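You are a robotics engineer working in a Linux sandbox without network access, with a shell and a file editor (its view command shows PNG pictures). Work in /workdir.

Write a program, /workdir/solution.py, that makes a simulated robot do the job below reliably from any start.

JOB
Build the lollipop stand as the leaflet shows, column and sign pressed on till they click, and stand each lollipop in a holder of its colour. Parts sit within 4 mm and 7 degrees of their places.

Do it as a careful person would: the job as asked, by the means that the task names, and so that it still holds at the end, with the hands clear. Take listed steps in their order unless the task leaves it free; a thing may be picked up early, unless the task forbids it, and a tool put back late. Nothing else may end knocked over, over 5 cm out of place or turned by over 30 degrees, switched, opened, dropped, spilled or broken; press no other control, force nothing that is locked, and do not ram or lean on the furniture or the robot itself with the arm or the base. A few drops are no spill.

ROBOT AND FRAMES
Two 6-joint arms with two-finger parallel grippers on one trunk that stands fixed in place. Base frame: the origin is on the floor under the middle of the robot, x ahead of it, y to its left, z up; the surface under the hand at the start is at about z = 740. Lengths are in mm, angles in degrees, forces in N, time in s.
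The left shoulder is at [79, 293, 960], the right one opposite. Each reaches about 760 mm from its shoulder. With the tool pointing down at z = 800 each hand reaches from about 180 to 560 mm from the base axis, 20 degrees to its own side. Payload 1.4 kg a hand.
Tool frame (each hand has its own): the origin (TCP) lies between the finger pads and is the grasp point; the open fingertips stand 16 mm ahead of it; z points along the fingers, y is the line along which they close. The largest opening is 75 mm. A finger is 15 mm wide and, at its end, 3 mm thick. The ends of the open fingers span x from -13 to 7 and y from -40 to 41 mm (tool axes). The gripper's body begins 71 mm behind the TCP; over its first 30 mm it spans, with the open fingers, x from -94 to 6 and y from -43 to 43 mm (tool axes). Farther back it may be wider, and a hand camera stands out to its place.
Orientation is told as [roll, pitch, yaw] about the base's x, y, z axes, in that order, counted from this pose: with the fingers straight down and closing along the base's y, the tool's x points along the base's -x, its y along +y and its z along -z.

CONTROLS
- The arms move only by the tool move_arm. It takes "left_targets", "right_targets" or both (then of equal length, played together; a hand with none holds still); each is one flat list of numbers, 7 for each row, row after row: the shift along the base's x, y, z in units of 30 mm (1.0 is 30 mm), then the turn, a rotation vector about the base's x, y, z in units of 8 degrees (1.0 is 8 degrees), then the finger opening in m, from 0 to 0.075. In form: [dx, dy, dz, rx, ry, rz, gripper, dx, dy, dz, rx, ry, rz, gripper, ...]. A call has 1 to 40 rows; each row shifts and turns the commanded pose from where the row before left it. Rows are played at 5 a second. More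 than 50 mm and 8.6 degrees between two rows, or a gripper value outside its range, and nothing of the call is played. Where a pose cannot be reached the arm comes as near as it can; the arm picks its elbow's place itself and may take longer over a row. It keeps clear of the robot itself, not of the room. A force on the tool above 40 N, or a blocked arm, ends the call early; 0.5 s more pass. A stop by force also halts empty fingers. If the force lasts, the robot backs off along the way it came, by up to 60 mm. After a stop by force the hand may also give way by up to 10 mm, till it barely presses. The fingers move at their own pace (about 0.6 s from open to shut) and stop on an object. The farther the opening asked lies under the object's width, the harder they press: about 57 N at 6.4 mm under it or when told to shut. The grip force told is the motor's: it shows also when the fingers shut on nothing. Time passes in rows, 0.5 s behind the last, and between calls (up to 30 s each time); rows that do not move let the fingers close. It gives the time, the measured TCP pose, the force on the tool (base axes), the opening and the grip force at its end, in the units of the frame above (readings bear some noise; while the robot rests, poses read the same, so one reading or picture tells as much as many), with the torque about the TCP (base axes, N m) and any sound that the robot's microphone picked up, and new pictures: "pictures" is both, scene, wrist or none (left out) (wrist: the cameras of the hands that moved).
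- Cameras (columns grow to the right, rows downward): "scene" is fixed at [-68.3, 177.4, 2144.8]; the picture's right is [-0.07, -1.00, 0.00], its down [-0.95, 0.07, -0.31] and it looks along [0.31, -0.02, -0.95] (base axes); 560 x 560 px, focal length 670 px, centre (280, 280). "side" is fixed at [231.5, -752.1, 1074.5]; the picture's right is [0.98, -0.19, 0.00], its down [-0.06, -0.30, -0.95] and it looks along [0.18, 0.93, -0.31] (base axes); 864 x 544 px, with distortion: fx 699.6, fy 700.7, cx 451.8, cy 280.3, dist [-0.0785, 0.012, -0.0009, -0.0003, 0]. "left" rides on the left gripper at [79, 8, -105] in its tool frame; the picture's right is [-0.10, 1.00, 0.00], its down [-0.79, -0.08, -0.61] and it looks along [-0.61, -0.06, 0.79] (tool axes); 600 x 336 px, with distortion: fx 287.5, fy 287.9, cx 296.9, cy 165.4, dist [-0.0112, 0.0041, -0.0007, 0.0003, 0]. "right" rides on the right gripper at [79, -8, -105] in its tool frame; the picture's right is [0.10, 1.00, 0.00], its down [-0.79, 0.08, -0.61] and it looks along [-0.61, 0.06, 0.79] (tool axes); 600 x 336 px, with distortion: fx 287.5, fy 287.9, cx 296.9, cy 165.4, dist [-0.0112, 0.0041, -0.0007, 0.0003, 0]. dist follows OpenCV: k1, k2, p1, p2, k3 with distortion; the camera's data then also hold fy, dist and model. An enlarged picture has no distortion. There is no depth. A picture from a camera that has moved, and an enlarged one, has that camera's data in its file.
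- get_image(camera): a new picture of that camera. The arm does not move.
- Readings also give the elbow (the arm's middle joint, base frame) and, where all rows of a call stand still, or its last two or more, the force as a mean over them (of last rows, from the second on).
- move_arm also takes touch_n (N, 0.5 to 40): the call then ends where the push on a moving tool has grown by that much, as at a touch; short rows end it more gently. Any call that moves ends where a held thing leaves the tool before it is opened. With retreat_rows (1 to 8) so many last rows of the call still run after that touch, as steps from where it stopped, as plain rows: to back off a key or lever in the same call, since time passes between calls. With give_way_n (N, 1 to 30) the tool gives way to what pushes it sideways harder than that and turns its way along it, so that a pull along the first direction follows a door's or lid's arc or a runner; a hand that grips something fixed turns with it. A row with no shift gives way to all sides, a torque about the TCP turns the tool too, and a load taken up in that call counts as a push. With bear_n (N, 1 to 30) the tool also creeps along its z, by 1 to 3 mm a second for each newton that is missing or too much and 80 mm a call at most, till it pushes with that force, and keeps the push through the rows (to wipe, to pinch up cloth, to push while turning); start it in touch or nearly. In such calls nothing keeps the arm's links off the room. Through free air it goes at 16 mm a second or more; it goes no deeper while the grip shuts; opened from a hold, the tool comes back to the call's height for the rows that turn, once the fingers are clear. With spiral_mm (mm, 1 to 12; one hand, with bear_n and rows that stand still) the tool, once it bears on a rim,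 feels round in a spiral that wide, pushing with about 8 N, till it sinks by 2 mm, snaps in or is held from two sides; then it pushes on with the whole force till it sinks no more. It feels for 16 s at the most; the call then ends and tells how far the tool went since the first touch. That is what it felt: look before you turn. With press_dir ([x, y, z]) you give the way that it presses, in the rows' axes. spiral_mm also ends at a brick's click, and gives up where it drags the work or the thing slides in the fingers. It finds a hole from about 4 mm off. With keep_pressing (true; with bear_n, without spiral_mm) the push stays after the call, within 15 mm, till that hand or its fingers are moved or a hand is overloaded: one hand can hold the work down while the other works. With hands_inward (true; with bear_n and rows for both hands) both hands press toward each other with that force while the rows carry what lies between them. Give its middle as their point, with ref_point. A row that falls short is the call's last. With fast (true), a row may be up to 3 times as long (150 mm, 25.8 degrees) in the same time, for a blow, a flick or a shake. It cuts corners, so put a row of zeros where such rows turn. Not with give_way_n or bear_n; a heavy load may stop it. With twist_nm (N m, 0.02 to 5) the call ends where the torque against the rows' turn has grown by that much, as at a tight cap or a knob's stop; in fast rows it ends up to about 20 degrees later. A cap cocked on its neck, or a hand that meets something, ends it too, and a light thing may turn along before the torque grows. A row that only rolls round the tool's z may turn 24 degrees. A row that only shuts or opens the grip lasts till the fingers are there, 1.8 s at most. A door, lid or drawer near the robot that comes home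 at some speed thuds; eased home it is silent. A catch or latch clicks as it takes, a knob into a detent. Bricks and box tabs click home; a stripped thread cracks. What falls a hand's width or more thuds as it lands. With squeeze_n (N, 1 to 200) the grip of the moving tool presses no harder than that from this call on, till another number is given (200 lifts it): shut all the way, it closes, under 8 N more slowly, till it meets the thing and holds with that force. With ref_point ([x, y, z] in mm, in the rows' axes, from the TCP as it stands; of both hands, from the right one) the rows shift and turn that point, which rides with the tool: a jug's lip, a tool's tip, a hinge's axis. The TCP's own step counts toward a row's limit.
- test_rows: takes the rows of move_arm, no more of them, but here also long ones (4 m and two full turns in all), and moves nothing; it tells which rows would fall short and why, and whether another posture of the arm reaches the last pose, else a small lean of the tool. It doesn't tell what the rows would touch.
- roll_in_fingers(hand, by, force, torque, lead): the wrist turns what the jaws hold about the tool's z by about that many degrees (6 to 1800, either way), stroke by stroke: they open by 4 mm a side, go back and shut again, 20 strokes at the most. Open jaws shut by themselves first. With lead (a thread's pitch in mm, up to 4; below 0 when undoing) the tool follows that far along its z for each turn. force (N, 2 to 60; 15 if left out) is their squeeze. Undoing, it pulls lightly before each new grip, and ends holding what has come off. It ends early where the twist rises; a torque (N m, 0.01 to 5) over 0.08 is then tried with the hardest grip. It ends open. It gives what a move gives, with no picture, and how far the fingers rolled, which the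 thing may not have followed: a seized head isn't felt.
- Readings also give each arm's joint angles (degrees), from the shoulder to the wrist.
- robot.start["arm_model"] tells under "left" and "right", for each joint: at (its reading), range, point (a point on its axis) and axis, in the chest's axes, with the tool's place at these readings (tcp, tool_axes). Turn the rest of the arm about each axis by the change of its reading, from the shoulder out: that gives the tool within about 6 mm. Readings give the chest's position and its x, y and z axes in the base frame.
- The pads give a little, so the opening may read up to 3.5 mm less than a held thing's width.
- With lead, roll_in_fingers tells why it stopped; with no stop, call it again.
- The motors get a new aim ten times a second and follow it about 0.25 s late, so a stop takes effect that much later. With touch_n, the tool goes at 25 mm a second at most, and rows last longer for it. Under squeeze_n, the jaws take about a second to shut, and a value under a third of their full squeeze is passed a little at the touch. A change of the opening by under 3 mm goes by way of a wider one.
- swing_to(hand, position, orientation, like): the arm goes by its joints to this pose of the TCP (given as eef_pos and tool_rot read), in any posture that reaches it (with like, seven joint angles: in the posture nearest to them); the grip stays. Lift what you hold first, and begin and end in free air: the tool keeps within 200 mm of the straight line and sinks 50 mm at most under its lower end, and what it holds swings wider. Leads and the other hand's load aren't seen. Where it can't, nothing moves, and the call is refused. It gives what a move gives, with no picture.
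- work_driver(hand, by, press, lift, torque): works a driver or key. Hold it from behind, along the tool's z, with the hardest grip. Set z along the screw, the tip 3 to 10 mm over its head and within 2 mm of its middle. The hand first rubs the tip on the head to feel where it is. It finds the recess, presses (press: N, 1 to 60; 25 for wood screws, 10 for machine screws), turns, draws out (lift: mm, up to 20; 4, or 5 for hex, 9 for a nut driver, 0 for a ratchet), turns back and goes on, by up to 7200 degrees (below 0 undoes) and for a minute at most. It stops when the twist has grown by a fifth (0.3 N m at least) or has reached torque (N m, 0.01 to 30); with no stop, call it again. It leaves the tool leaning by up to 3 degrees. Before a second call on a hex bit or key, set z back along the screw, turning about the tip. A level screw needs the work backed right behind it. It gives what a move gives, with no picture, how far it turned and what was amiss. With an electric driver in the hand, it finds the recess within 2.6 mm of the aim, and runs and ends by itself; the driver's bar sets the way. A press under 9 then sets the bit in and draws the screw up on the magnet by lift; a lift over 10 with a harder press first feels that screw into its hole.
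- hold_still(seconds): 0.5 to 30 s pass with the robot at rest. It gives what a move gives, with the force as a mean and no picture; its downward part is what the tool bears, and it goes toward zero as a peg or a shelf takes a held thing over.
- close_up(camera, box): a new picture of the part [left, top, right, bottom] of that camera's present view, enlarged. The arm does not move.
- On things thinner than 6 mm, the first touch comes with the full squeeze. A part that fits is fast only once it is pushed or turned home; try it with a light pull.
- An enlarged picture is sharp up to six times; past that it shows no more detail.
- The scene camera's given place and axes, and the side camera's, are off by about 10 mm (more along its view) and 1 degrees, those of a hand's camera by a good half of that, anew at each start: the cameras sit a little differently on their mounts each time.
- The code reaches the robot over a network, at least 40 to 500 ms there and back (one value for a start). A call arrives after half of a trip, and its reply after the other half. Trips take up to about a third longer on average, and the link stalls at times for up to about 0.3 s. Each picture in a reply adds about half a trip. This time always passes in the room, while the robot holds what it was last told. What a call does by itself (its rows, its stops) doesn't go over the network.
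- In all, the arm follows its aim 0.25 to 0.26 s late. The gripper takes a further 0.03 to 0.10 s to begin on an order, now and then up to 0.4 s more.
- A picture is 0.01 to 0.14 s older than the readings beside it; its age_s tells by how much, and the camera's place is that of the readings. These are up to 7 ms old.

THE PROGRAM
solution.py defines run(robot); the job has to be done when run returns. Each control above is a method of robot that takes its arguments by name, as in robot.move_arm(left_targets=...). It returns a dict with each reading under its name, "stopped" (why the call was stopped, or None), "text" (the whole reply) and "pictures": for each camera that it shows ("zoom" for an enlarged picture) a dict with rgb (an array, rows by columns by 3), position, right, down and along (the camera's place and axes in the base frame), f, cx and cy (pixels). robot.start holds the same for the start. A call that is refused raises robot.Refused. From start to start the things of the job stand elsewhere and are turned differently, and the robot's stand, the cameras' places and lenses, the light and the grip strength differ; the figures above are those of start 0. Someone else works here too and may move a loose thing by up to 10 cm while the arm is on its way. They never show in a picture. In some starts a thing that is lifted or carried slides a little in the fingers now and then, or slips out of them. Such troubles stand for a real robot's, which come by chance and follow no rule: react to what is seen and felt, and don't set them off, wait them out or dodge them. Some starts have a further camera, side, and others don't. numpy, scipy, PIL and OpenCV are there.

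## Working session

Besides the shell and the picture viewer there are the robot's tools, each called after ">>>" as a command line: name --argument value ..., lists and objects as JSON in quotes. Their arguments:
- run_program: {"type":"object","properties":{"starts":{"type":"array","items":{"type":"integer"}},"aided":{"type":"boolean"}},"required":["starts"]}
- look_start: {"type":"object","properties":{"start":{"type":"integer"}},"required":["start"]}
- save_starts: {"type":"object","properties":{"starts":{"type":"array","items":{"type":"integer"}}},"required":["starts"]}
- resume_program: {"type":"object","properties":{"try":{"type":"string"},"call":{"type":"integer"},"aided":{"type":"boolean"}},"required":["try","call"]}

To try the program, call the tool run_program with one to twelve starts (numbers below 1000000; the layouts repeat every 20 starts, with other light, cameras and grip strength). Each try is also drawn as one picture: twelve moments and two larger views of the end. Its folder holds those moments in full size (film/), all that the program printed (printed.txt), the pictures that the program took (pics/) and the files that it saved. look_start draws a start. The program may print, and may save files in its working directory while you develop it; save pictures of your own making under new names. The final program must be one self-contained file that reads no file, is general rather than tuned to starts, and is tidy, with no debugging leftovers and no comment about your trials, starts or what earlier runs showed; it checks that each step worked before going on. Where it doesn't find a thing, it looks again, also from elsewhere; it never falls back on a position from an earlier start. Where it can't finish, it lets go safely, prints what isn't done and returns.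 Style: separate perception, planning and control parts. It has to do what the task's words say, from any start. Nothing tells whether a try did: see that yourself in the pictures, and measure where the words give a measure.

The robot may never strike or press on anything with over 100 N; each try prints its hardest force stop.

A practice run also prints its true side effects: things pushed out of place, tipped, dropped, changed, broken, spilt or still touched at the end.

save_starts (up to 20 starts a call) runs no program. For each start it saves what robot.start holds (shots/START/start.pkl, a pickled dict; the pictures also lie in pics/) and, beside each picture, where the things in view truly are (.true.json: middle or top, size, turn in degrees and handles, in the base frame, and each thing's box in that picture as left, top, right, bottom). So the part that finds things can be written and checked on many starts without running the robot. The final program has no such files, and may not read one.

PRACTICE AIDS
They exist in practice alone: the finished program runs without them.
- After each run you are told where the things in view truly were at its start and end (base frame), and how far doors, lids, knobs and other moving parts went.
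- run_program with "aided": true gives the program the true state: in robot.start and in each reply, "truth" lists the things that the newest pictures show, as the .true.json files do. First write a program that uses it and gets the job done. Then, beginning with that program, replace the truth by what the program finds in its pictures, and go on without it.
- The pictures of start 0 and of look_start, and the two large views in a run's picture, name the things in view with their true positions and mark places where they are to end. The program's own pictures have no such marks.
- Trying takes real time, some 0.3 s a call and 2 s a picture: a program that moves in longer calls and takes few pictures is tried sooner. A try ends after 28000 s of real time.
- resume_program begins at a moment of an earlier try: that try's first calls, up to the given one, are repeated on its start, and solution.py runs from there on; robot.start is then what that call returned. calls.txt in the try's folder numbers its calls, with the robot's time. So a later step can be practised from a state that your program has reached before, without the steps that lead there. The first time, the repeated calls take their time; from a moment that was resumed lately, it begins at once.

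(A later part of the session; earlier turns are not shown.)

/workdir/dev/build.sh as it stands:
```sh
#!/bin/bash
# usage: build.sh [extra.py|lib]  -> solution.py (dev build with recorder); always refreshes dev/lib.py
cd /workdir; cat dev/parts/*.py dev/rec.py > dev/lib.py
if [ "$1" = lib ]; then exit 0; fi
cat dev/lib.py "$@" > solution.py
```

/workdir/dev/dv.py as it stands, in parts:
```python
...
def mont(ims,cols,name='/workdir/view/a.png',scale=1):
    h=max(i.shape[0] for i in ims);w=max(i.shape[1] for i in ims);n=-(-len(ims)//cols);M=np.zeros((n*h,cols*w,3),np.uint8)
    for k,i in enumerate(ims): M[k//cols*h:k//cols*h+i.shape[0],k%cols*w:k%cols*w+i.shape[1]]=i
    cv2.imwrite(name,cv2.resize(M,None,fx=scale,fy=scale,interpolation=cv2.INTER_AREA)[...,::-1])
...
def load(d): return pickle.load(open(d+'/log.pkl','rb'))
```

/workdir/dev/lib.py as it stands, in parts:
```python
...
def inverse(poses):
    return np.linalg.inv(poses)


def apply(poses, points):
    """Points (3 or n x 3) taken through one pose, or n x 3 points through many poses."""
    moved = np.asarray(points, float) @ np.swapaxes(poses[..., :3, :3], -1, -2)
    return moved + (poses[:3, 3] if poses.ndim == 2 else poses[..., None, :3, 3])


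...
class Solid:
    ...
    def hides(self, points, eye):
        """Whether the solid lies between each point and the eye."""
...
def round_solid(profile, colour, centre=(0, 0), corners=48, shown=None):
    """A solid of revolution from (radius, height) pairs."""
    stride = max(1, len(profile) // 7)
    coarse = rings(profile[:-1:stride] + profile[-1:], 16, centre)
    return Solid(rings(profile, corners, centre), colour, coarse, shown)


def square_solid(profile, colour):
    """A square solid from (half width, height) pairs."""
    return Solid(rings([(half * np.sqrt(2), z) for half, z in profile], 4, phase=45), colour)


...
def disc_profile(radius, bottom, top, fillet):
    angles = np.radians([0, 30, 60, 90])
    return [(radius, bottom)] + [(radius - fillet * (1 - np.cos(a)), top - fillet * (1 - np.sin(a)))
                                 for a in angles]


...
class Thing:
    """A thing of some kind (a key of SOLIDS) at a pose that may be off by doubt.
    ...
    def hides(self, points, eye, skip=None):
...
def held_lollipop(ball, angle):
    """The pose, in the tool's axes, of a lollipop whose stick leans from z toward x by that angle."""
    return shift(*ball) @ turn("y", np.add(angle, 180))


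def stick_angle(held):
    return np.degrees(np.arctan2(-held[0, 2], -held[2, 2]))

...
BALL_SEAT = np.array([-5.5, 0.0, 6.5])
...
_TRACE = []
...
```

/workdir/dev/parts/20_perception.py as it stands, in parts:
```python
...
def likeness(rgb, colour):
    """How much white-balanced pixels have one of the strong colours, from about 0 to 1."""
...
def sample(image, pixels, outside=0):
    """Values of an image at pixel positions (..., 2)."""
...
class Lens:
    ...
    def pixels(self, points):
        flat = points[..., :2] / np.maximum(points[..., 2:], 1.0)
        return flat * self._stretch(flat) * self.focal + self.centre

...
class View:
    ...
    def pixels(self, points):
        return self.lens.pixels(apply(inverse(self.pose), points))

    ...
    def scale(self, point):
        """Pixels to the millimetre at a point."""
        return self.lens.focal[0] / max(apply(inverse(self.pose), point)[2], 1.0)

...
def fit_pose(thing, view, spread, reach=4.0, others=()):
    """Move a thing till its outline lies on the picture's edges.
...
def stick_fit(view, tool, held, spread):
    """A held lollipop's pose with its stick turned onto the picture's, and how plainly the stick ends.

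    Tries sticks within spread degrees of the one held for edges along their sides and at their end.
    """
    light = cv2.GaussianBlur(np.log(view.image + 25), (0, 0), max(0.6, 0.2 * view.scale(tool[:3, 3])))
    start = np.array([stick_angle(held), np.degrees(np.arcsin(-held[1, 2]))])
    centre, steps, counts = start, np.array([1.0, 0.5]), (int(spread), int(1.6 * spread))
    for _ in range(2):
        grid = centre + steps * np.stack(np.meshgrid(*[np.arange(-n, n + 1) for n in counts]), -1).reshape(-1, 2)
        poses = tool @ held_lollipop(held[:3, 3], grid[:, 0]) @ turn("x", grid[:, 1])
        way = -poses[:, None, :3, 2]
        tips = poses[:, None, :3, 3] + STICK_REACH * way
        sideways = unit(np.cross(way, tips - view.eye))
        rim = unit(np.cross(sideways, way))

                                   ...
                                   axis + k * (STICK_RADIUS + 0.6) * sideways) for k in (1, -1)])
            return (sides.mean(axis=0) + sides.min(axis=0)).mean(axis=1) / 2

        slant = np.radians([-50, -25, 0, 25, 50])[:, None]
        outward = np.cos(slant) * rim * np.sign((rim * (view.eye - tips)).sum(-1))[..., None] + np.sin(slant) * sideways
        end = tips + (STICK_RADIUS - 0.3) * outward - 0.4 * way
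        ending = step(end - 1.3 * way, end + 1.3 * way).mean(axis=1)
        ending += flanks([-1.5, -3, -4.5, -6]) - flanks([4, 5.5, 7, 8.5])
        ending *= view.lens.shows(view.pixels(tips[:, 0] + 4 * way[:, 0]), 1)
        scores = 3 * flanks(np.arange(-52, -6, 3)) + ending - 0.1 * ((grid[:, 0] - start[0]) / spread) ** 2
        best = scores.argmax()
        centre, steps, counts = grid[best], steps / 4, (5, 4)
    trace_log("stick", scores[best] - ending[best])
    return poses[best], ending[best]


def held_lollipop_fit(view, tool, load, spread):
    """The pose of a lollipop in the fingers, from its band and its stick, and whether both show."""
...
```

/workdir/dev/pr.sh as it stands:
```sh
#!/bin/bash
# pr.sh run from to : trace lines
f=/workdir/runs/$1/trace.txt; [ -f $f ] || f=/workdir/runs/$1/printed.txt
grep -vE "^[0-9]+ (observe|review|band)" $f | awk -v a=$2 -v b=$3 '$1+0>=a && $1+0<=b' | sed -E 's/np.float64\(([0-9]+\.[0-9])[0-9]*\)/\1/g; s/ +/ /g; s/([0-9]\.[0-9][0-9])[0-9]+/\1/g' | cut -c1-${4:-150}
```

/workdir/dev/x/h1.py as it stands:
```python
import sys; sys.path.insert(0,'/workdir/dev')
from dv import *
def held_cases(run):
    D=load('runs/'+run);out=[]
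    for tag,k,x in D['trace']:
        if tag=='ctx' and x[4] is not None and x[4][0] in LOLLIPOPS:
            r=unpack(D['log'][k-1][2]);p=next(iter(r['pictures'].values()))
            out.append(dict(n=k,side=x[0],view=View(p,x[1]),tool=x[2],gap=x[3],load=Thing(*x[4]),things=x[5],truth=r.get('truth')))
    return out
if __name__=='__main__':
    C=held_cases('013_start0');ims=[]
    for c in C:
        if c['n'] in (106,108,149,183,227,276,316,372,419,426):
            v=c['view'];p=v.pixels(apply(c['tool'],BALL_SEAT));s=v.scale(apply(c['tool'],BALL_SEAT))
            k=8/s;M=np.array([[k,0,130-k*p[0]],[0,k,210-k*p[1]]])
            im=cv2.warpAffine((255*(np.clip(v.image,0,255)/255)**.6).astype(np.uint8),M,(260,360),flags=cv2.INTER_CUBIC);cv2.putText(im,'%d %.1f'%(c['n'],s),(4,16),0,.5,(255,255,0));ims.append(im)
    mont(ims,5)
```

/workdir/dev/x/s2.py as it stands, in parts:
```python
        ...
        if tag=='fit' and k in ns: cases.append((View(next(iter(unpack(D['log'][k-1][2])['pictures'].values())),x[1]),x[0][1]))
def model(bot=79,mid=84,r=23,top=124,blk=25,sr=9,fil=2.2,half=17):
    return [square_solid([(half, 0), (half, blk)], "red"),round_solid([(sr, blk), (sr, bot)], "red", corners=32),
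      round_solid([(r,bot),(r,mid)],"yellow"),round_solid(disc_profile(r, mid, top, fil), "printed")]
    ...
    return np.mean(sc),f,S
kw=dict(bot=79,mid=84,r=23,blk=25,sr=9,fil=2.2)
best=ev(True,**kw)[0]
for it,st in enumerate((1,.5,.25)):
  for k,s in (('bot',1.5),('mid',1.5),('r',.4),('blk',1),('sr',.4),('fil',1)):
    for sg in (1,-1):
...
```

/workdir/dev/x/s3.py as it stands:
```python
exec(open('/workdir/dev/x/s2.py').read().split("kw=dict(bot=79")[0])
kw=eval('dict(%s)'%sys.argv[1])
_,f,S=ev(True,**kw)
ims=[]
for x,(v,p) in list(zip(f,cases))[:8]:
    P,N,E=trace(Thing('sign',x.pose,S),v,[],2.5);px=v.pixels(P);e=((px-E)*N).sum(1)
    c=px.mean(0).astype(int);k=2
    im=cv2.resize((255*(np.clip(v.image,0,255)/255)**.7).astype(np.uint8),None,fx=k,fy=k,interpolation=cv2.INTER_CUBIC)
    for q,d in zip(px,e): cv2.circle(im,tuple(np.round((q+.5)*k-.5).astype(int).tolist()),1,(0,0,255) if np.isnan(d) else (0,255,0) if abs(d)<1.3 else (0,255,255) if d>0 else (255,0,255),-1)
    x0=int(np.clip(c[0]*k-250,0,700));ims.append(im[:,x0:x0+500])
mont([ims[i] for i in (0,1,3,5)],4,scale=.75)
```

View /workdir/view/a.png

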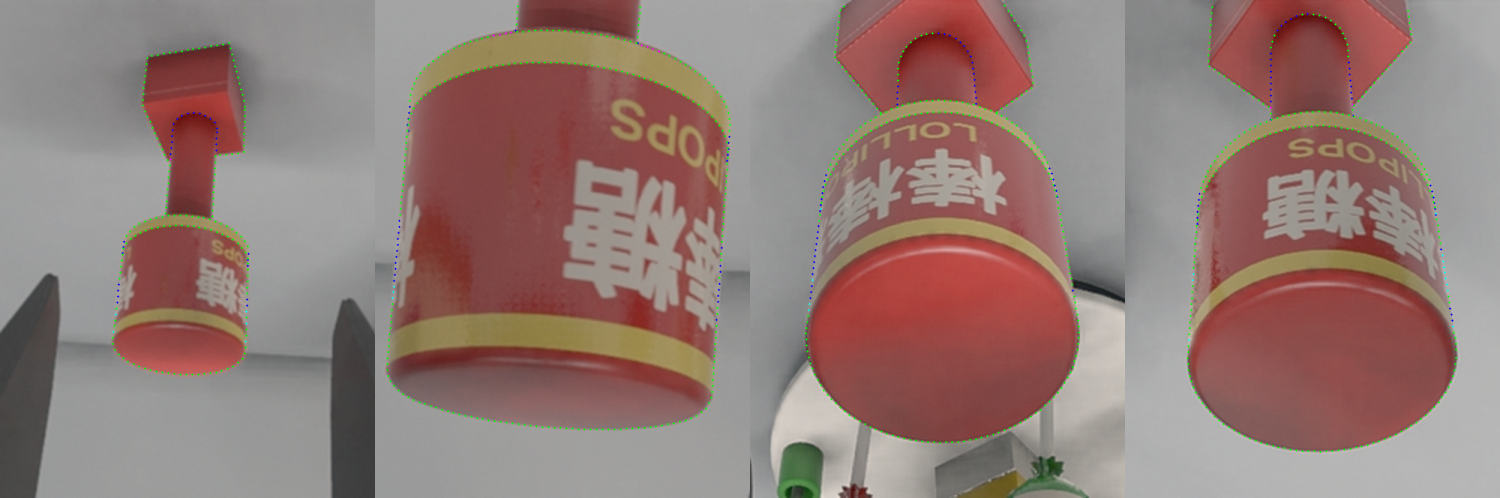

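```bash
cd /workdir && python - <<'E'
s=open('dev/x/s2.py').read()
a=s.index('def model');b=s.index('def ev')
s=s[:a]+'''def model(bot=83,mid=87,m2=116,m3=120,r=23.2,top=124,blk=25,sr=9,fil=2.2,half=17):
    B=square_solid([(half, 0), (half, blk)], "red")
    return [B,round_solid([(sr, blk), (sr, bot)], "red", corners=32,shown=lambda p,e:~B.hides(p,2*p-e)),
      round_solid([(r,bot),(r,mid)],"yellow"),round_solid([(r,mid),(r,m2)],"red",shown=lambda p,e:np.abs(p[:,2]-(mid+m2)/2)>(m2-mid)/2-.5),round_solid([(r,m2),(r,m3)],"yellow"),round_solid(disc_profile(r, m3, top, fil), "red")]
'''+s[b:]
s=s.replace("kw=dict(bot=79,mid=84,r=23,blk=25,sr=9,fil=2.2)","kw=dict(bot=83,mid=87,m2=116,m3=120,r=23.2,blk=25,sr=9,fil=2.2)").replace("(('bot',1.5),('mid',1.5),","(('m2',1),('m3',1),('bot',1),('mid',1),")
open('dev/x/s2.py','w').write(s)
E
sed -i 's/kw=dict(bot=79/kw=dict(bot=83/' dev/x/s3.py; python dev/x/s2.py
```

```text
{'bot': 83, 'mid': 87, 'm2': 116, 'm3': 120, 'r': 23.2, 'blk': 25, 'sr': 9, 'fil': 2.2} [0.73 0.54 0.82 0.8  0.76 0.82 0.7  0.82 0.82 0.83 0.78] 0.591 z [-3.1  0.6 -0.8  0.4 -0.7  0.7 -1.7 -0.5 -2.2 -0.6 -1. ] tilt [2.6 3.4 0.5 2.  1.1 2.7 1.9 3.1 0.6 1.9 2.3]
{'bot': 83, 'mid': 85, 'm2': 116, 'm3': 120, 'r': 23.2, 'blk': 26, 'sr': 9, 'fil': 3.2} [0.81 0.73 0.75 0.72 0.82 0.73 0.8  0.75 0.77 0.75 0.74] 0.645 z [-2.5 -0.6  0.1  0.4 -0.2  0.3 -0.7 -0.9 -1.2 -1.  -1.4] tilt [2.4 2.4 0.4 0.8 0.6 1.3 1.9 1.8 0.7 0.8 0.9]
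{'bot': 83.5, 'mid': 85.5, 'm2': 116, 'm3': 120, 'r': 23.599999999999998, 'blk': 26, 'sr': 8.8, 'fil': 3.7} [0.82 0.61 0.73 0.76 0.77 0.77 0.8  0.76 0.73 0.77 0.76] 0.662 z [-2.6 -0.4 -1.5 -0.4 -1.2 -0.2 -1.6 -1.4 -2.9 -1.4 -1.8] tilt [2.6 2.7 0.7 1.1 0.9 1.6 2.2 2.1 0.6 1.  1.2]
{'bot': 81.5, 'mid': 85.25, 'm2': 116, 'm3': 120, 'r': 23.499999999999996, 'blk': 25.5, 'sr': 8.700000000000001, 'fil': 3.7} [0.93 0.74 0.8  0.88 0.87 0.91 0.88 0.9  0.8  0.9  0.88] 0.77 z [-2.4 -0.5 -1.  -0.2 -0.8 -0.1 -1.3 -1.3 -2.3 -1.3 -1.7] tilt [2.4 2.6 0.6 0.9 0.8 1.4 2.1 1.9 0.6 0.8 1. ]
```

```bash
cd /workdir && cat > dev/x/s4.py <<'E'
exec(open('/workdir/dev/x/s2.py').read().split("kw=dict(bot=83")[0])
B=square_solid([(17, 0), (17, 25)], "red")
S=[B,round_solid([(9, 25), (9, 83)], "red", corners=32,shown=lambda p,e:~B.hides(p,2*p-e)),round_solid([(23.2,83),(23.2,87)],"yellow"),round_solid(disc_profile(23.2, 87, 124, 2.2), "printed")]
for v,p in cases:
    f=fit_pose(Thing('sign',p,S),v,(5,5,5,2,2,5),4);e=apply(inverse(f.pose),v.eye);a=np.arctan2(e[1],e[0])+np.radians(np.arange(-30,31,5))
    z=np.arange(78,126,.1);P=np.stack([23.2*np.cos(a)[None]+0*z[:,None],23.2*np.sin(a)[None]+0*z[:,None],z[:,None]+0*a],-1)
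    y=np.median(likeness(sample(v.image,v.pixels(apply(f.pose,P.reshape(-1,3)).reshape(P.shape))),'yellow'),1);y=y>y.max()/2
    print(z[1:][y[1:]!=y[:-1]].round(1),round(f.support,2),'elev',np.degrees(np.arctan2(e[2]-104,np.hypot(*e[:2]))).round())
E
python dev/x/s4.py
```

```text
[ 83.   86.9 118.4 122.1] 0.91 elev 27.0
[ 83.1  87.  118.4 122.3] 0.86 elev 19.0
[ 83.5  86.6 118.6 122. ] 0.8 elev 61.0
[ 83.3  86.9 118.5 122.2] 0.89 elev 52.0
[ 83.2  86.8 118.5 122.1] 0.88 elev 50.0
[ 83.2  86.9 118.4 122.2] 0.89 elev 46.0
[ 83.2  86.8 118.1 122. ] 0.89 elev 47.0
[ 83.1  87.  118.2 122.2] 0.92 elev 45.0
[ 83.4  86.7 118.6 122.1] 0.84 elev 62.0
[ 83.2  86.9 118.4 122.2] 0.9 elev 46.0
[ 83.2  86.9 118.5 122.3] 0.88 elev 46.0
```

```bash
cd /workdir && sed -i 's/^kw=dict(bot=83.*/kw=dict(bot=83.1,mid=86.9,m2=118.4,m3=122.1,r=23.2,blk=25,sr=9,fil=1.9)/; s/for it,st in enumerate((1,.5,.25))/for it,st in enumerate((.4,.2))/' dev/x/s2.py && python dev/x/s2.py
```

```text
{'bot': 83.1, 'mid': 86.9, 'm2': 118.4, 'm3': 122.1, 'r': 23.2, 'blk': 25, 'sr': 9, 'fil': 1.9} [0.93 0.83 0.78 0.87 0.86 0.88 0.87 0.9  0.79 0.89 0.87] 0.735 z [-2.5 -1.3  0.1  0.3  0.1  0.3 -0.5 -1.  -1.2 -1.  -1.4] tilt [0.6 0.3 0.2 0.3 0.4 0.  1.2 0.9 0.9 1.1 1. ]
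{'bot': 82.69999999999999, 'mid': 86.9, 'm2': 118.0, 'm3': 122.1, 'r': 23.36, 'blk': 25, 'sr': 8.84, 'fil': 1.9} [0.93 0.93 0.77 0.87 0.87 0.89 0.87 0.9  0.79 0.9  0.87] 0.808 z [-2.8 -1.4 -1.  -0.4 -0.8 -0.4 -1.3 -1.6 -2.3 -1.6 -2. ] tilt [0.9 0.3 0.1 0.2 0.2 0.3 1.4 1.  0.8 0.9 0.9]
{'bot': 82.89999999999999, 'mid': 86.9, 'm2': 118.0, 'm3': 122.1, 'r': 23.28, 'blk': 25.2, 'sr': 8.76, 'fil': 1.7} [0.94 0.89 0.79 0.89 0.87 0.89 0.88 0.91 0.79 0.9  0.87] 0.814 z [-2.7 -1.4 -0.7 -0.3 -0.7 -0.2 -1.2 -1.5 -2.1 -1.4 -1.9] tilt [0.8 0.3 0.1 0.2 0.2 0.3 1.3 1.  0.8 0.9 0.9]
```

```bash
cd /workdir && python - <<'E'
import pickle
st=pickle.load(open('shots/0/start.pkl','rb'))
m=st['arm_model']['left']
print(m.keys() if isinstance(m,dict) else type(m))
print(str(m)[:1200])
E
cat dev/x/h3.py; dev/pr.sh 014_start19 0 900 130 | grep -nE "SETBACK|====" | head -30
```

```text
dict_keys(['at', 'range', 'point', 'axis', 'slides', 'tcp', 'tool_axes'])
{'at': [18.94, 17.31, 0.0, 88.79, 73.6, 90.35, 18.93], 'range': [[-148.0, 173.0], [-88.0, 118.0], [0.0, 0.0], [2.0, 175.0], [-88.0, 88.0], [2.0, 178.0], [-118.0, 118.0]], 'point': [[60.0, 300.0, -40.9], [78.9, 293.5, 0.0], [78.9, 293.5, 0.0], [153.2, 268.0, 252.0], [391.6, 186.2, 241.7], [429.3, 173.2, 167.9], [392.2, 186.2, 132.4]], 'axis': [[0.0, 0.0, -1.0], [0.3246, 0.9458, 0.0], [0.0, 0.0, 0.0], [0.3246, 0.9458, 0.0], [0.3246, 0.9458, 0.0], [0.9458, -0.3246, 0.0052], [-0.0069, -0.0041, 1.0]], 'slides': [False, False, False, False, False, False, False], 'tcp': [349.1, 186.8, 1.1], 'tool_axes': [[-1.0, 0.0003, -0.0069], [0.0002, 1.0, 0.0041], [0.0069, 0.0041, -1.0]]}
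import sys; sys.path.insert(0,'/workdir/dev/x')
from h1 import *
import lib
C=held_cases(sys.argv[1]);ims=[];last=-99;show=[int(a) for a in sys.argv[2:]]
for c in C:
    v,tool=c['view'],c['tool']
    if c['n']-last>12: load=Thing(c['load'].kind,held_lollipop(BALL_SEAT,stick_angle(c['load'].pose)));print();sp=14
    last=c['n'];print(c['n'],end=' ')
    place=held_lollipop_fit(v,tool,load,sp);sp=8
    if place is not None: load.pose=inverse(tool)@place
    if c['n'] in show:
        v.image=255*(np.clip(v.image,0,255)/255)**.6;im=draw(v,[Thing(load.kind,tool@load.pose)],2)
        for h in (-1,1):
            for p in v.pixels(apply(tool@load.pose,rings([(13.47,h*BAND_HALF_WIDTH)],60))): im[int(p[1]*2+1)%672,int(p[0]*2+1)]=(255,255,0)
        x=int(v.pixels(tool[:3,3])[0]*2);im=im[:,max(x-120,0):x+120].copy();cv2.putText(im,str(c['n']),(4,16),0,.5,(255,255,0));ims.append(im)
if ims: mont(ims,6)
13:34 ==== next large tier [437.07 253. 739.55] None {'left': 0.0, 'right': 0.0}
26:60 ==== next column [221.1 510.66 740. ] None {'left': 0.0, 'right': 0.0}
41:95 ==== next red [ 319.94 -281.16 752.5 ] ('large tier', 0) {'left': 0.2, 'right': 0.4}
46:112 ==== next red [237.71 -27.25 752.5 ] ('large tier', 0) {'left': 0.2, 'right': 0.4}
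51:129 ==== next red [ 282.8 -331.28 752.5 ] ('large tier', 0) {'left': 0.2, 'right': 0.4}
85:176 ==== next red [ 350. -150. 754.56] ('large tier', 6) {'left': 0.2, 'right': 0.1}
87:179 SETBACK the red is not where it was
88:187 ==== next red [410. 148. 753.4] ('large tier', 4) {'left': 0.3, 'right': 0.3}
121:235 ==== next red [ 343.85 -153.25 753.4 ] ('large tier', 6) {'left': 0.2, 'right': 0.1}
139:268 ==== next red [360.39 385.69 753.4 ] ('large tier', 2) {'left': 0.1, 'right': 0.3}
160:304 ==== next green [ 240.82 -428.04 753.4 ] ('large tier', 7) {'left': 0.4, 'right': 0.1}
164:314 SETBACK the right arm does not get to its pose
165:324 ==== next green [ 240. -430. 753.7] ('large tier', 7) {'left': 0.5, 'right': 0.4}
169:334 SETBACK the right arm does not get to its pose
170:344 ==== next green [296. 162. 753.7] ('large tier', 1) {'left': 0.5, 'right': 1.6}
201:385 SETBACK the green lollipop does not go into its holder
```

```bash
cd /workdir && cat dev/x/h1.py | head -30; dev/pr.sh 014_start19 352 386 130
```

```text
import sys; sys.path.insert(0,'/workdir/dev')
from dv import *
def held_cases(run):
    D=load('runs/'+run);out=[]
    for tag,k,x in D['trace']:
        if tag=='ctx' and x[4] is not None and x[4][0] in LOLLIPOPS:
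            r=unpack(D['log'][k-1][2]);p=next(iter(r['pictures'].values()))
            out.append(dict(n=k,side=x[0],view=View(p,x[1]),tool=x[2],gap=x[3],load=Thing(*x[4]),things=x[5],truth=r.get('truth')))
    return out
if __name__=='__main__':
    C=held_cases('013_start0');ims=[]
    for c in C:
        if c['n'] in (106,108,149,183,227,276,316,372,419,426):
            v=c['view'];p=v.pixels(apply(c['tool'],BALL_SEAT));s=v.scale(apply(c['tool'],BALL_SEAT))
            k=8/s;M=np.array([[k,0,130-k*p[0]],[0,k,210-k*p[1]]])
            im=cv2.warpAffine((255*(np.clip(v.image,0,255)/255)**.6).astype(np.uint8),M,(260,360),flags=cv2.INTER_CUBIC);cv2.putText(im,'%d %.1f'%(c['n'],s),(4,16),0,.5,(255,255,0));ims.append(im)
    mont(ims,5)
352 settle [1.83 0.82]
353 closed 24.4 [-5.78 0.17 6.3 1. ]
358 push 9.78 14.76
359 push -4.99 0.55
361 ball [-4.27 0.01 7.45] stick 13.32 -1.87 0.30 1.14
361 swung 15.0 -1.68
364 ball [-3.07 0.01 8.35] stick 13.82 -4.12 0.30 1.36
364 stand large tier 0.86 82
366 ball [-2.99 0.01 8.41] stick 14.82 -4.25 0.29 1.31
366 stand large tier 0.84 76
368 ball [-2.42 0.01 8.82] stick 19.82 -4.74 0.30 1.02
368 stand large tier 0.97 75
370 ball [-2.02 0.01 9.11] stick 23.07 -5.24 0.27 0.94
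370 stand large tier 0.81 66
372 ball [-3.08 0.01 8.36] stick 13.82 -3.87 0.27 0.95
372 stand large tier 0.9 70
374 ball [-2.75 0.01 8.59] stick 16.57 -4.5 0.31 1.29
374 stand large tier 0.88 76
376 ball [-3.08 0.01 8.36] stick 14.57 -4.12 0.28 1.11
376 stand large tier 0.93 75
377 settle [3.67 0.82]
378 dip [ 1.46 -1.6 5.17]
380 ball [-3. 0.01 8.42] stick 14.82 -4.12 0.30 1.37
380 stand large tier 0.89 80
382 ball [-2.75 0.01 8.59] stick 17.07 -4.62 0.30 1.01
382 stand large tier 0.9 73
384 ball [-2.27 0.01 8.95] stick 20.82 -5.24 0.29 1.09
384 stand large tier 0.91 70
385 SETBACK the green lollipop does not go into its holder
```

```bash
cd /workdir && cat > dev/x/h5.py <<'E'
import sys; sys.path.insert(0,'/workdir/dev/x')
from h1 import *
C=held_cases(sys.argv[1]);ims=[]
for c in C:
    if str(c['n']) in sys.argv[2:]:
        v=c['view'];tip=apply(c['tool']@c['load'].pose,(0,0,-62));p=v.pixels(tip);s=v.scale(tip)
        k=9/s;M=np.array([[k,0,120-k*p[0]],[0,k,170-k*p[1]]])
        im=cv2.warpAffine((255*(np.clip(v.image,0,255)/255)**.7).astype(np.uint8),M,(240,340),flags=cv2.INTER_CUBIC);cv2.putText(im,'%d %.1f'%(c['n'],s),(4,16),0,.5,(255,255,0));ims.append(im)
mont(ims,6)
E
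python dev/x/h5.py 014_start19 361 364 366 368 370 376
```

```text
(no output)
```

View /workdir/view/a.png

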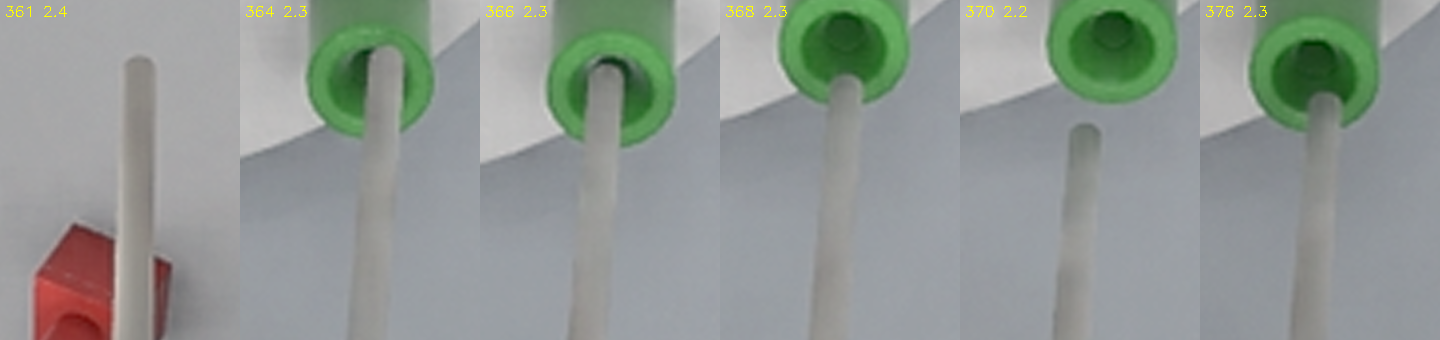

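```bash
cd /workdir && python - <<'E'
p='dev/parts/20_perception.py';s=open(p).read()
s=s.replace('''    Tries sticks within spread degrees of the one held for edges along their sides and at their end.
    """''','''    Tries sticks within spread degrees of the one held for edges along their sides and at their end,
    and for having no colour.
    """''')
s=s.replace('''    start = np.array([stick_angle(held), np.degrees(np.arcsin(-held[1, 2]))])
''','''    tint = np.clip(np.ptp(light, axis=2) - 0.2, 0, 0.25)
    start = np.array([stick_angle(held), np.degrees(np.arcsin(-held[1, 2]))])
''')
s=s.replace('''        ending *= view.lens.shows''','''        ending -= 6 * sample(tint, view.pixels(tips - np.arange(1.5, 12, 1.5)[:, None] * way)).mean(axis=1)
        ending *= view.lens.shows''')
open(p,'w').write(s)
E
dev/build.sh lib; cat > dev/x/h3.py <<'E'
import sys; sys.path.insert(0,'/workdir/dev/x')
from h1 import *
import lib,io,os
lib._OUT=open(os.devnull,'w')
for run in sys.argv[1:]:
  C=held_cases(run);last=-99;print('\n'+run,end='')
  for c in C:
    v,tool=c['view'],c['tool']
    if c['n']-last>12: load=Thing(c['load'].kind,held_lollipop(BALL_SEAT,stick_angle(c['load'].pose)));print('\n',c['n'],load.kind[0],end=' ');sp=14
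    last=c['n']
    place,good=held_lollipop_fit(v,tool,load,sp);sp=10
    if good: load.pose=inverse(tool)@place
    a=lib._TRACE[-1][2];print('| %.1f %.1f e%.1f%s'%(a[2],a[3],a[5],'' if good else '!'),end=' ')
E
python dev/x/h3.py 014_start19 014_start0 014_start6 014_start3 | cut -c1-230
```

```text
014_start19
 146 r | 25.3 5.2 e1.2 | 25.5 5.2 e1.1 | 25.5 5.2 e1.2 | 25.0 5.2 e1.2 | 25.5 5.1 e1.2 | 25.0 5.2 e1.1 | 26.3 5.0 e1.0 | 26.5 5.1 e1.2 | 27.3 4.9 e1.1 | 20.3 4.2 e1.3 
 203 r | 16.2 -4.6 e1.1 | 16.2 -4.7 e1.0 | 15.9 -4.7 e1.3 | 16.4 -4.9 e1.1 | 16.2 -4.7 e1.2 | 16.2 -5.0 e1.3 | 16.2 -4.7 e1.1 | 16.7 -4.9 e1.2 | 16.4 -4.9 e1.1 | 10.7 -4.0 e1.3 
 255 r | 19.6 1.5 e0.6 | 20.6 1.0 e1.0 | 13.8 0.8 e1.3 
 288 r | 19.6 -3.7 e0.8 | 19.9 -3.4 e1.0 | 20.6 -3.5 e1.3 | 14.1 -2.6 e1.3 
 361 g | 13.3 -1.9 e1.1 | 13.8 -4.1 e1.4 | 14.8 -4.2 e1.3 | 14.6 -4.2 e1.0 | 14.1 -4.0 e1.0 | 14.1 -3.9 e0.9 | 15.8 -4.5 e1.0 | 14.3 -4.1 e1.1 | 14.8 -4.1 e1.4 | 14.6 -4.2 e1.1 | 14.6 -4.1 e1.0 
014_start0
 104 r | 26.2 -1.0 e0.8 | 27.2 -2.1 e1.1 | 28.2 -2.4 e1.3 | 27.4 -2.2 e1.0 | 26.9 -2.4 e1.3 | 27.4 -2.2 e1.2 | 19.7 -2.5 e1.3 
 144 r | 20.0 -3.4 e1.0 | 19.5 -3.2 e1.0 | 20.3 -3.5 e1.3 | 19.5 -3.4 e1.0 | 17.0 -3.0 e1.3 
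 186 r | 24.2 -3.9 e0.9 | 25.4 -3.9 e0.7 | 24.2 -3.9 e0.9 | 24.4 -3.7 e1.0 | 24.4 -3.7 e0.7 | 24.7 -3.7 e0.9 | 24.2 -3.7 e1.0 | 24.2 -3.7 e0.9 | 25.4 -3.7 e1.0 | 25.2 -3.6 e1.1 | 15.9 -3.7 e1.4 
 232 r | 15.3 -3.4 e1.1 | 15.8 -3.7 e1.1 | 15.5 -3.6 e1.2 | 15.0 -3.5 e1.2 | 18.8 -4.0 e1.3 | 18.5 -4.0 e1.2 | 15.8 -3.5 e1.3 
 273 g | 18.3 0.0 e1.0 | 19.3 -0.4 e0.9 | 18.8 -0.3 e1.0 | 15.0 0.1 e1.1 
 326 g | 22.1 0.0 e0.9 | 20.8 -0.3 e1.2 | 16.8 0.3 e1.2 
 353 g | 20.9 -5.0 e1.0 | 20.9 -4.9 e1.1 | 20.7 -4.9 e1.2 | 16.2 -4.0 e1.3 
 388 g | 22.8 -5.7 e0.8 | 23.1 -5.7 e1.0 | 23.8 -5.6 e1.3 | 17.3 -5.5 e1.3 
 452 p | 18.1 -5.4 e0.9 | 18.1 -4.9 e1.0 | 18.1 -4.7 e0.9 | 19.1 -5.1 e1.2 | 10.6 -4.1 e1.2! 
 489 p | 33.1 -2.4 e0.8 | 32.1 -2.0 e0.8 | 33.1 -2.1 e0.6 | 19.3 3.9 e0.4! 
 518 p | 19.4 -3.5 e0.6 | 20.7 -3.9 e1.1 | 20.4 -3.7 e1.2 | 15.9 -3.0 e1.3 
 548 p | 16.6 -2.2 e1.0 | 17.3 -1.6 e1.0 | 17.8 -1.2 e0.9 | 14.1 -1.2 e1.3 
014_start6
 106 r | 20.8 3.4 e1.1 | 20.0 3.1 e1.1 | 15.3 2.5 e1.2 
 136 r | 23.0 -1.4 e1.2 | 23.0 -1.5 e0.8 | 21.3 -1.2 e1.2 | 22.3 -1.1 e1.1 | 22.3 -1.2 e0.9 | 21.0 -1.0 e1.1 | 22.3 -1.0 e1.2 | 15.5 -0.5 e1.3 
 175 r | 20.5 4.9 e1.3 | 20.5 4.6 e1.1 | 21.3 4.7 e1.3 | 14.3 3.5 e1.3 
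 222 r | 20.0 1.0 e1.3 | 19.8 0.5 e1.1 | 20.0 0.6 e1.4 | 21.3 0.9 e1.4 | 20.5 0.8 e1.1 | 14.8 0.1 e1.3 
 261 g | 12.8 -2.4 e1.0 | 13.5 -2.6 e1.1 | 12.3 -2.4 e1.0 | 13.3 -2.5 e1.1 | 9.5 -2.1 e1.2 
 294 g | 19.7 5.2 e1.3 | 20.2 5.1 e1.2 | 20.0 5.1 e1.1 | 15.0 4.2 e1.2 
 328 g | 15.6 -2.0 e0.8 | 15.6 -2.0 e1.0 | 10.1 -1.2 e1.3 
 378 g | 17.1 -5.2 e1.0 | 17.6 -5.4 e0.8 | 17.1 -5.4 e0.9 | 12.8 -4.6 e1.3 
 439 p | 29.9 -3.5 e1.2 | 25.2 -4.1 e1.2 | 25.4 -4.2 e1.0 | 36.4 -3.4 e1.1! 
 474 p | 20.9 -0.6 e1.3 | 20.9 -1.0 e1.1 | 17.9 -6.4 e0.7! 
 507 p | 19.9 -1.7 e1.0 | 19.9 -1.5 e1.0 | 21.6 -1.6 e1.2 | 21.1 -1.7 e0.8 | 22.1 -1.6 e0.9 | 20.6 -1.7 e1.3 | 20.4 -1.9 e0.9 | 19.6 -1.4 e1.1 | 20.9 -1.5 e1.1 | 19.6 -1.9 e0.8 | 20.9 -1.5 e1.0 
 555 p | 16.0 5.4 e0.8 | 16.0 5.4 e0.9 | 13.3 6.1 e1.2 | 13.3 6.1 e0.9 | 13.0 5.9 e1.0 | 13.8 6.1 e1.2 | 8.8 5.1 e1.2 
 596 p | 19.8 -4.0 e0.8 | 19.3 -4.1 e0.9 | 16.3 -3.6 e0.5 | 19.6 -4.1 e0.9 | 26.1 -4.7 e0.8 | 19.6 -4.0 e1.2 | 20.8 -4.6 e0.8 | 25.8 -4.9 e0.8 | 18.3 -4.0 e0.7 | 19.8 -4.1 e1.3 | 23.3 -4.6 e0.7 
 645 p | 19.2 -4.7 e0.8 | 20.5 -5.0 e0.8 | 22.5 -5.4 e0.6 | 27.7 -6.0 e0.7 | 19.2 -5.0 e0.8 | 19.7 -5.0 e0.9 | 19.5 -5.0 e1.1 | 19.5 -5.0 e1.2 | 19.5 -4.9 e1.2 
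 695 p | 18.1 -7.9 e1.1 | 19.1 -7.9 e1.0 | 11.6 -6.5 e1.4! 
014_start3
 118 r | 20.3 1.9 e0.7 | 21.3 2.2 e0.9 | 20.5 2.4 e1.3 | 20.3 2.4 e1.1 | 20.8 2.4 e1.2 | 15.0 2.9 e1.3 
 154 r | 31.4 1.7 e0.8 | 32.7 3.9 e1.2 | 31.9 3.7 e1.2 | 31.9 3.7 e1.2 | 24.4 2.7 e1.3 
 189 r | 26.8 2.2 e0.7 | 27.1 2.4 e1.3 | 27.1 2.2 e1.0 | 22.3 1.5 e1.2 
 219 r | 19.6 -2.2 e0.7 | 19.8 -2.4 e1.1 | 19.8 -2.2 e1.1 | 14.6 -1.6 e1.4 
 263 g | 18.8 -2.1 e0.9 | 19.8 -1.7 e1.0 | 13.1 -0.9 e1.3 
 292 g | 15.7 -0.4 e0.8 | 16.5 -0.0 e1.1 | 16.5 -0.0 e1.2 | 15.2 0.1 e1.3 
 327 g | 22.6 3.0 e0.9 | 21.8 3.0 e1.0 | 16.6 3.2 e1.4 
 361 g | 23.9 3.7 e0.7 | 23.7 3.7 e1.3 | 23.7 3.6 e0.8 | 24.4 3.9 e1.1 | 17.7 2.7 e1.3 
```

```bash
cd /workdir && python - <<'E'
import sys; sys.path.insert(0,'/workdir/dev/x')
from h1 import *
print([c['n'] for c in held_cases('014_start6') if 430<c['n']<665])
E
dev/pr.sh 014_start6 596 622 100 | grep -v stand
```

```text
[439, 444, 447, 452, 474, 477, 484, 507, 510, 512, 514, 516, 518, 520, 522, 524, 526, 528, 555, 558, 563, 566, 568, 570, 574, 596, 599, 601, 603, 605, 607, 609, 611, 613, 615, 617, 645, 648, 650, 652, 654, 656, 658, 660, 662]
596 ball [-6.77 0.02 6.27] stick 20.07 -4.0 0.41 0.83
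596 swung 20.0 0.07
599 ball [-6.27 0.02 6.75] stick 24.07 -4.74 0.33 1.00
601 ball [-5.47 0.02 7.51] stick 30.32 -5.49 0.32 0.97
603 ball [-4.66 0.02 8.25] stick 36.07 -5.99 0.32 1.04
605 ball [-3.48 0.02 9.33] stick 43.07 -7.11 0.29 0.99
607 ball [-4.82 0.02 8.14] stick 33.82 -5.87 0.35 0.86
609 ball [-4.3 0.02 8.61] stick 37.32 -6.73 0.30 1.03
611 ball [-3.71 0.02 9.14] stick 42.07 -6.86 0.31 0.93
613 ball [-3.19 0.02 9.61] stick 42.32 -13.01 0.25 0.74
615 ball [-4.76 0.02 8.22] stick 33.82 -5.99 0.35 0.68
617 ball [-4.17 0.02 8.76] stick 38.07 -6.86 0.29 0.91
618 SETBACK the purple lollipop does not go into its holder
```

```bash
cd /workdir && python dev/x/h5.py 014_start6 596 599 601 605 611 652
```

```text
(no output)
```

View /workdir/view/a.png

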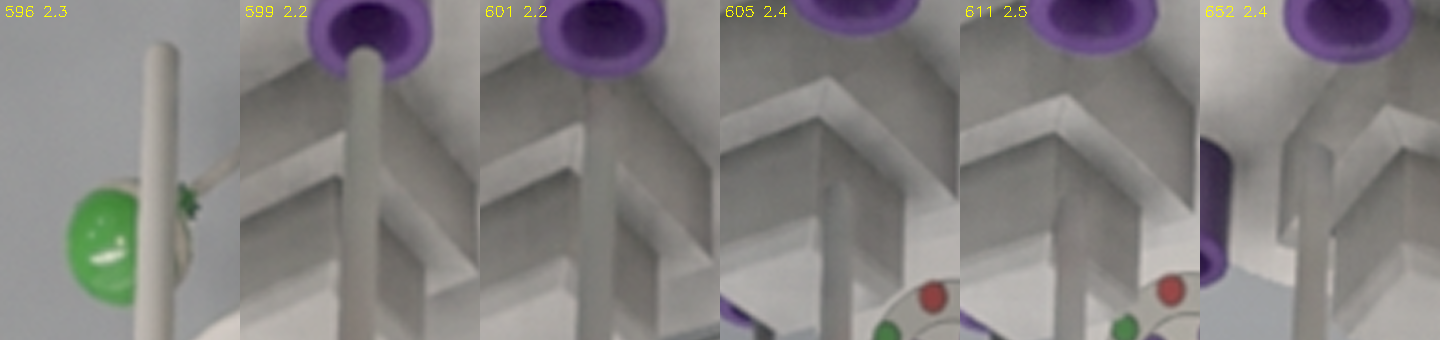

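```bash
cd /workdir && dev/pr.sh 014_start19 146 175 100 | grep -v "stand " | head -40;  dev/pr.sh 014_start0 186 215 100 | grep -v "stand " | head -30
```

```text
146 ball [-5.22 -0.02 6. ] stick 24.53 8.59 0.47 1.33
146 swung 25.0 -0.47
149 ball [-5.14 -0.02 6.06] stick 25.53 5.24 0.41 1.09
151 ball [-4.45 -0.02 6.64] stick 28.03 5.49 0.43 1.13
153 ball [-4.84 -0.02 6.32] stick 24.78 5.12 0.41 1.16
155 ball [-4.3 -0.02 6.77] stick 27.53 5.24 0.43 1.18
157 ball [-3.99 -0.02 7.02] stick 24.78 5.24 0.42 1.14
159 ball [-2.37 -0.02 8.35] stick 29.53 5.12 0.42 0.98
161 ball [-2.6 -0.02 8.17] stick 27.53 5.12 0.42 1.15
165 settle [3.37 2.45 1.3 1.17 1.03]
166 dip [2.13 3.36 6.07]
168 ball [-2.84 -0.02 7.98] stick 27.03 4.87 0.43 1.08
168 settle [0.91]
169 dip [-0.85 0.35 -0.99]
170 down [-0.58 0.15 0.11]
171 mouth 0.75 0.12
174 stands 0.86
186 ball [-4.92 -0. 7.4 ] stick 24.4 -3.87 0.35 0.89
186 swung 25.0 -0.6
189 ball [-3.96 -0. 8.12] stick 31.65 -4.12 0.33 0.87
191 ball [-3.56 -0. 8.42] stick 34.65 -3.87 0.33 0.95
193 ball [-3. -0. 8.83] stick 36.65 -3.87 0.33 0.85
195 ball [-2.43 -0. 9.25] stick 39.65 -3.62 0.32 0.96
197 ball [-1.87 -0. 9.66] stick 42.4 -3.5 0.32 1.02
199 ball [-1.46 -0. 9.95] stick 43.9 -3.5 0.31 0.88
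201 ball [-2.36 -0. 9.31] stick 39.15 -3.25 0.33 0.59
203 ball [-4.38 -0. 7.84] stick 25.4 -3.75 0.35 1.01
205 ball [-4.54 -0. 7.72] stick 25.15 -3.62 0.35 1.09
208 settle [1.4 1.74 1.28 0.54]
209 dip [-0.29 0.44 -0.99]
210 down [ 1.64 -1.11 -2.68]
211 mouth 0.78 0.03
214 stands 0.90
```

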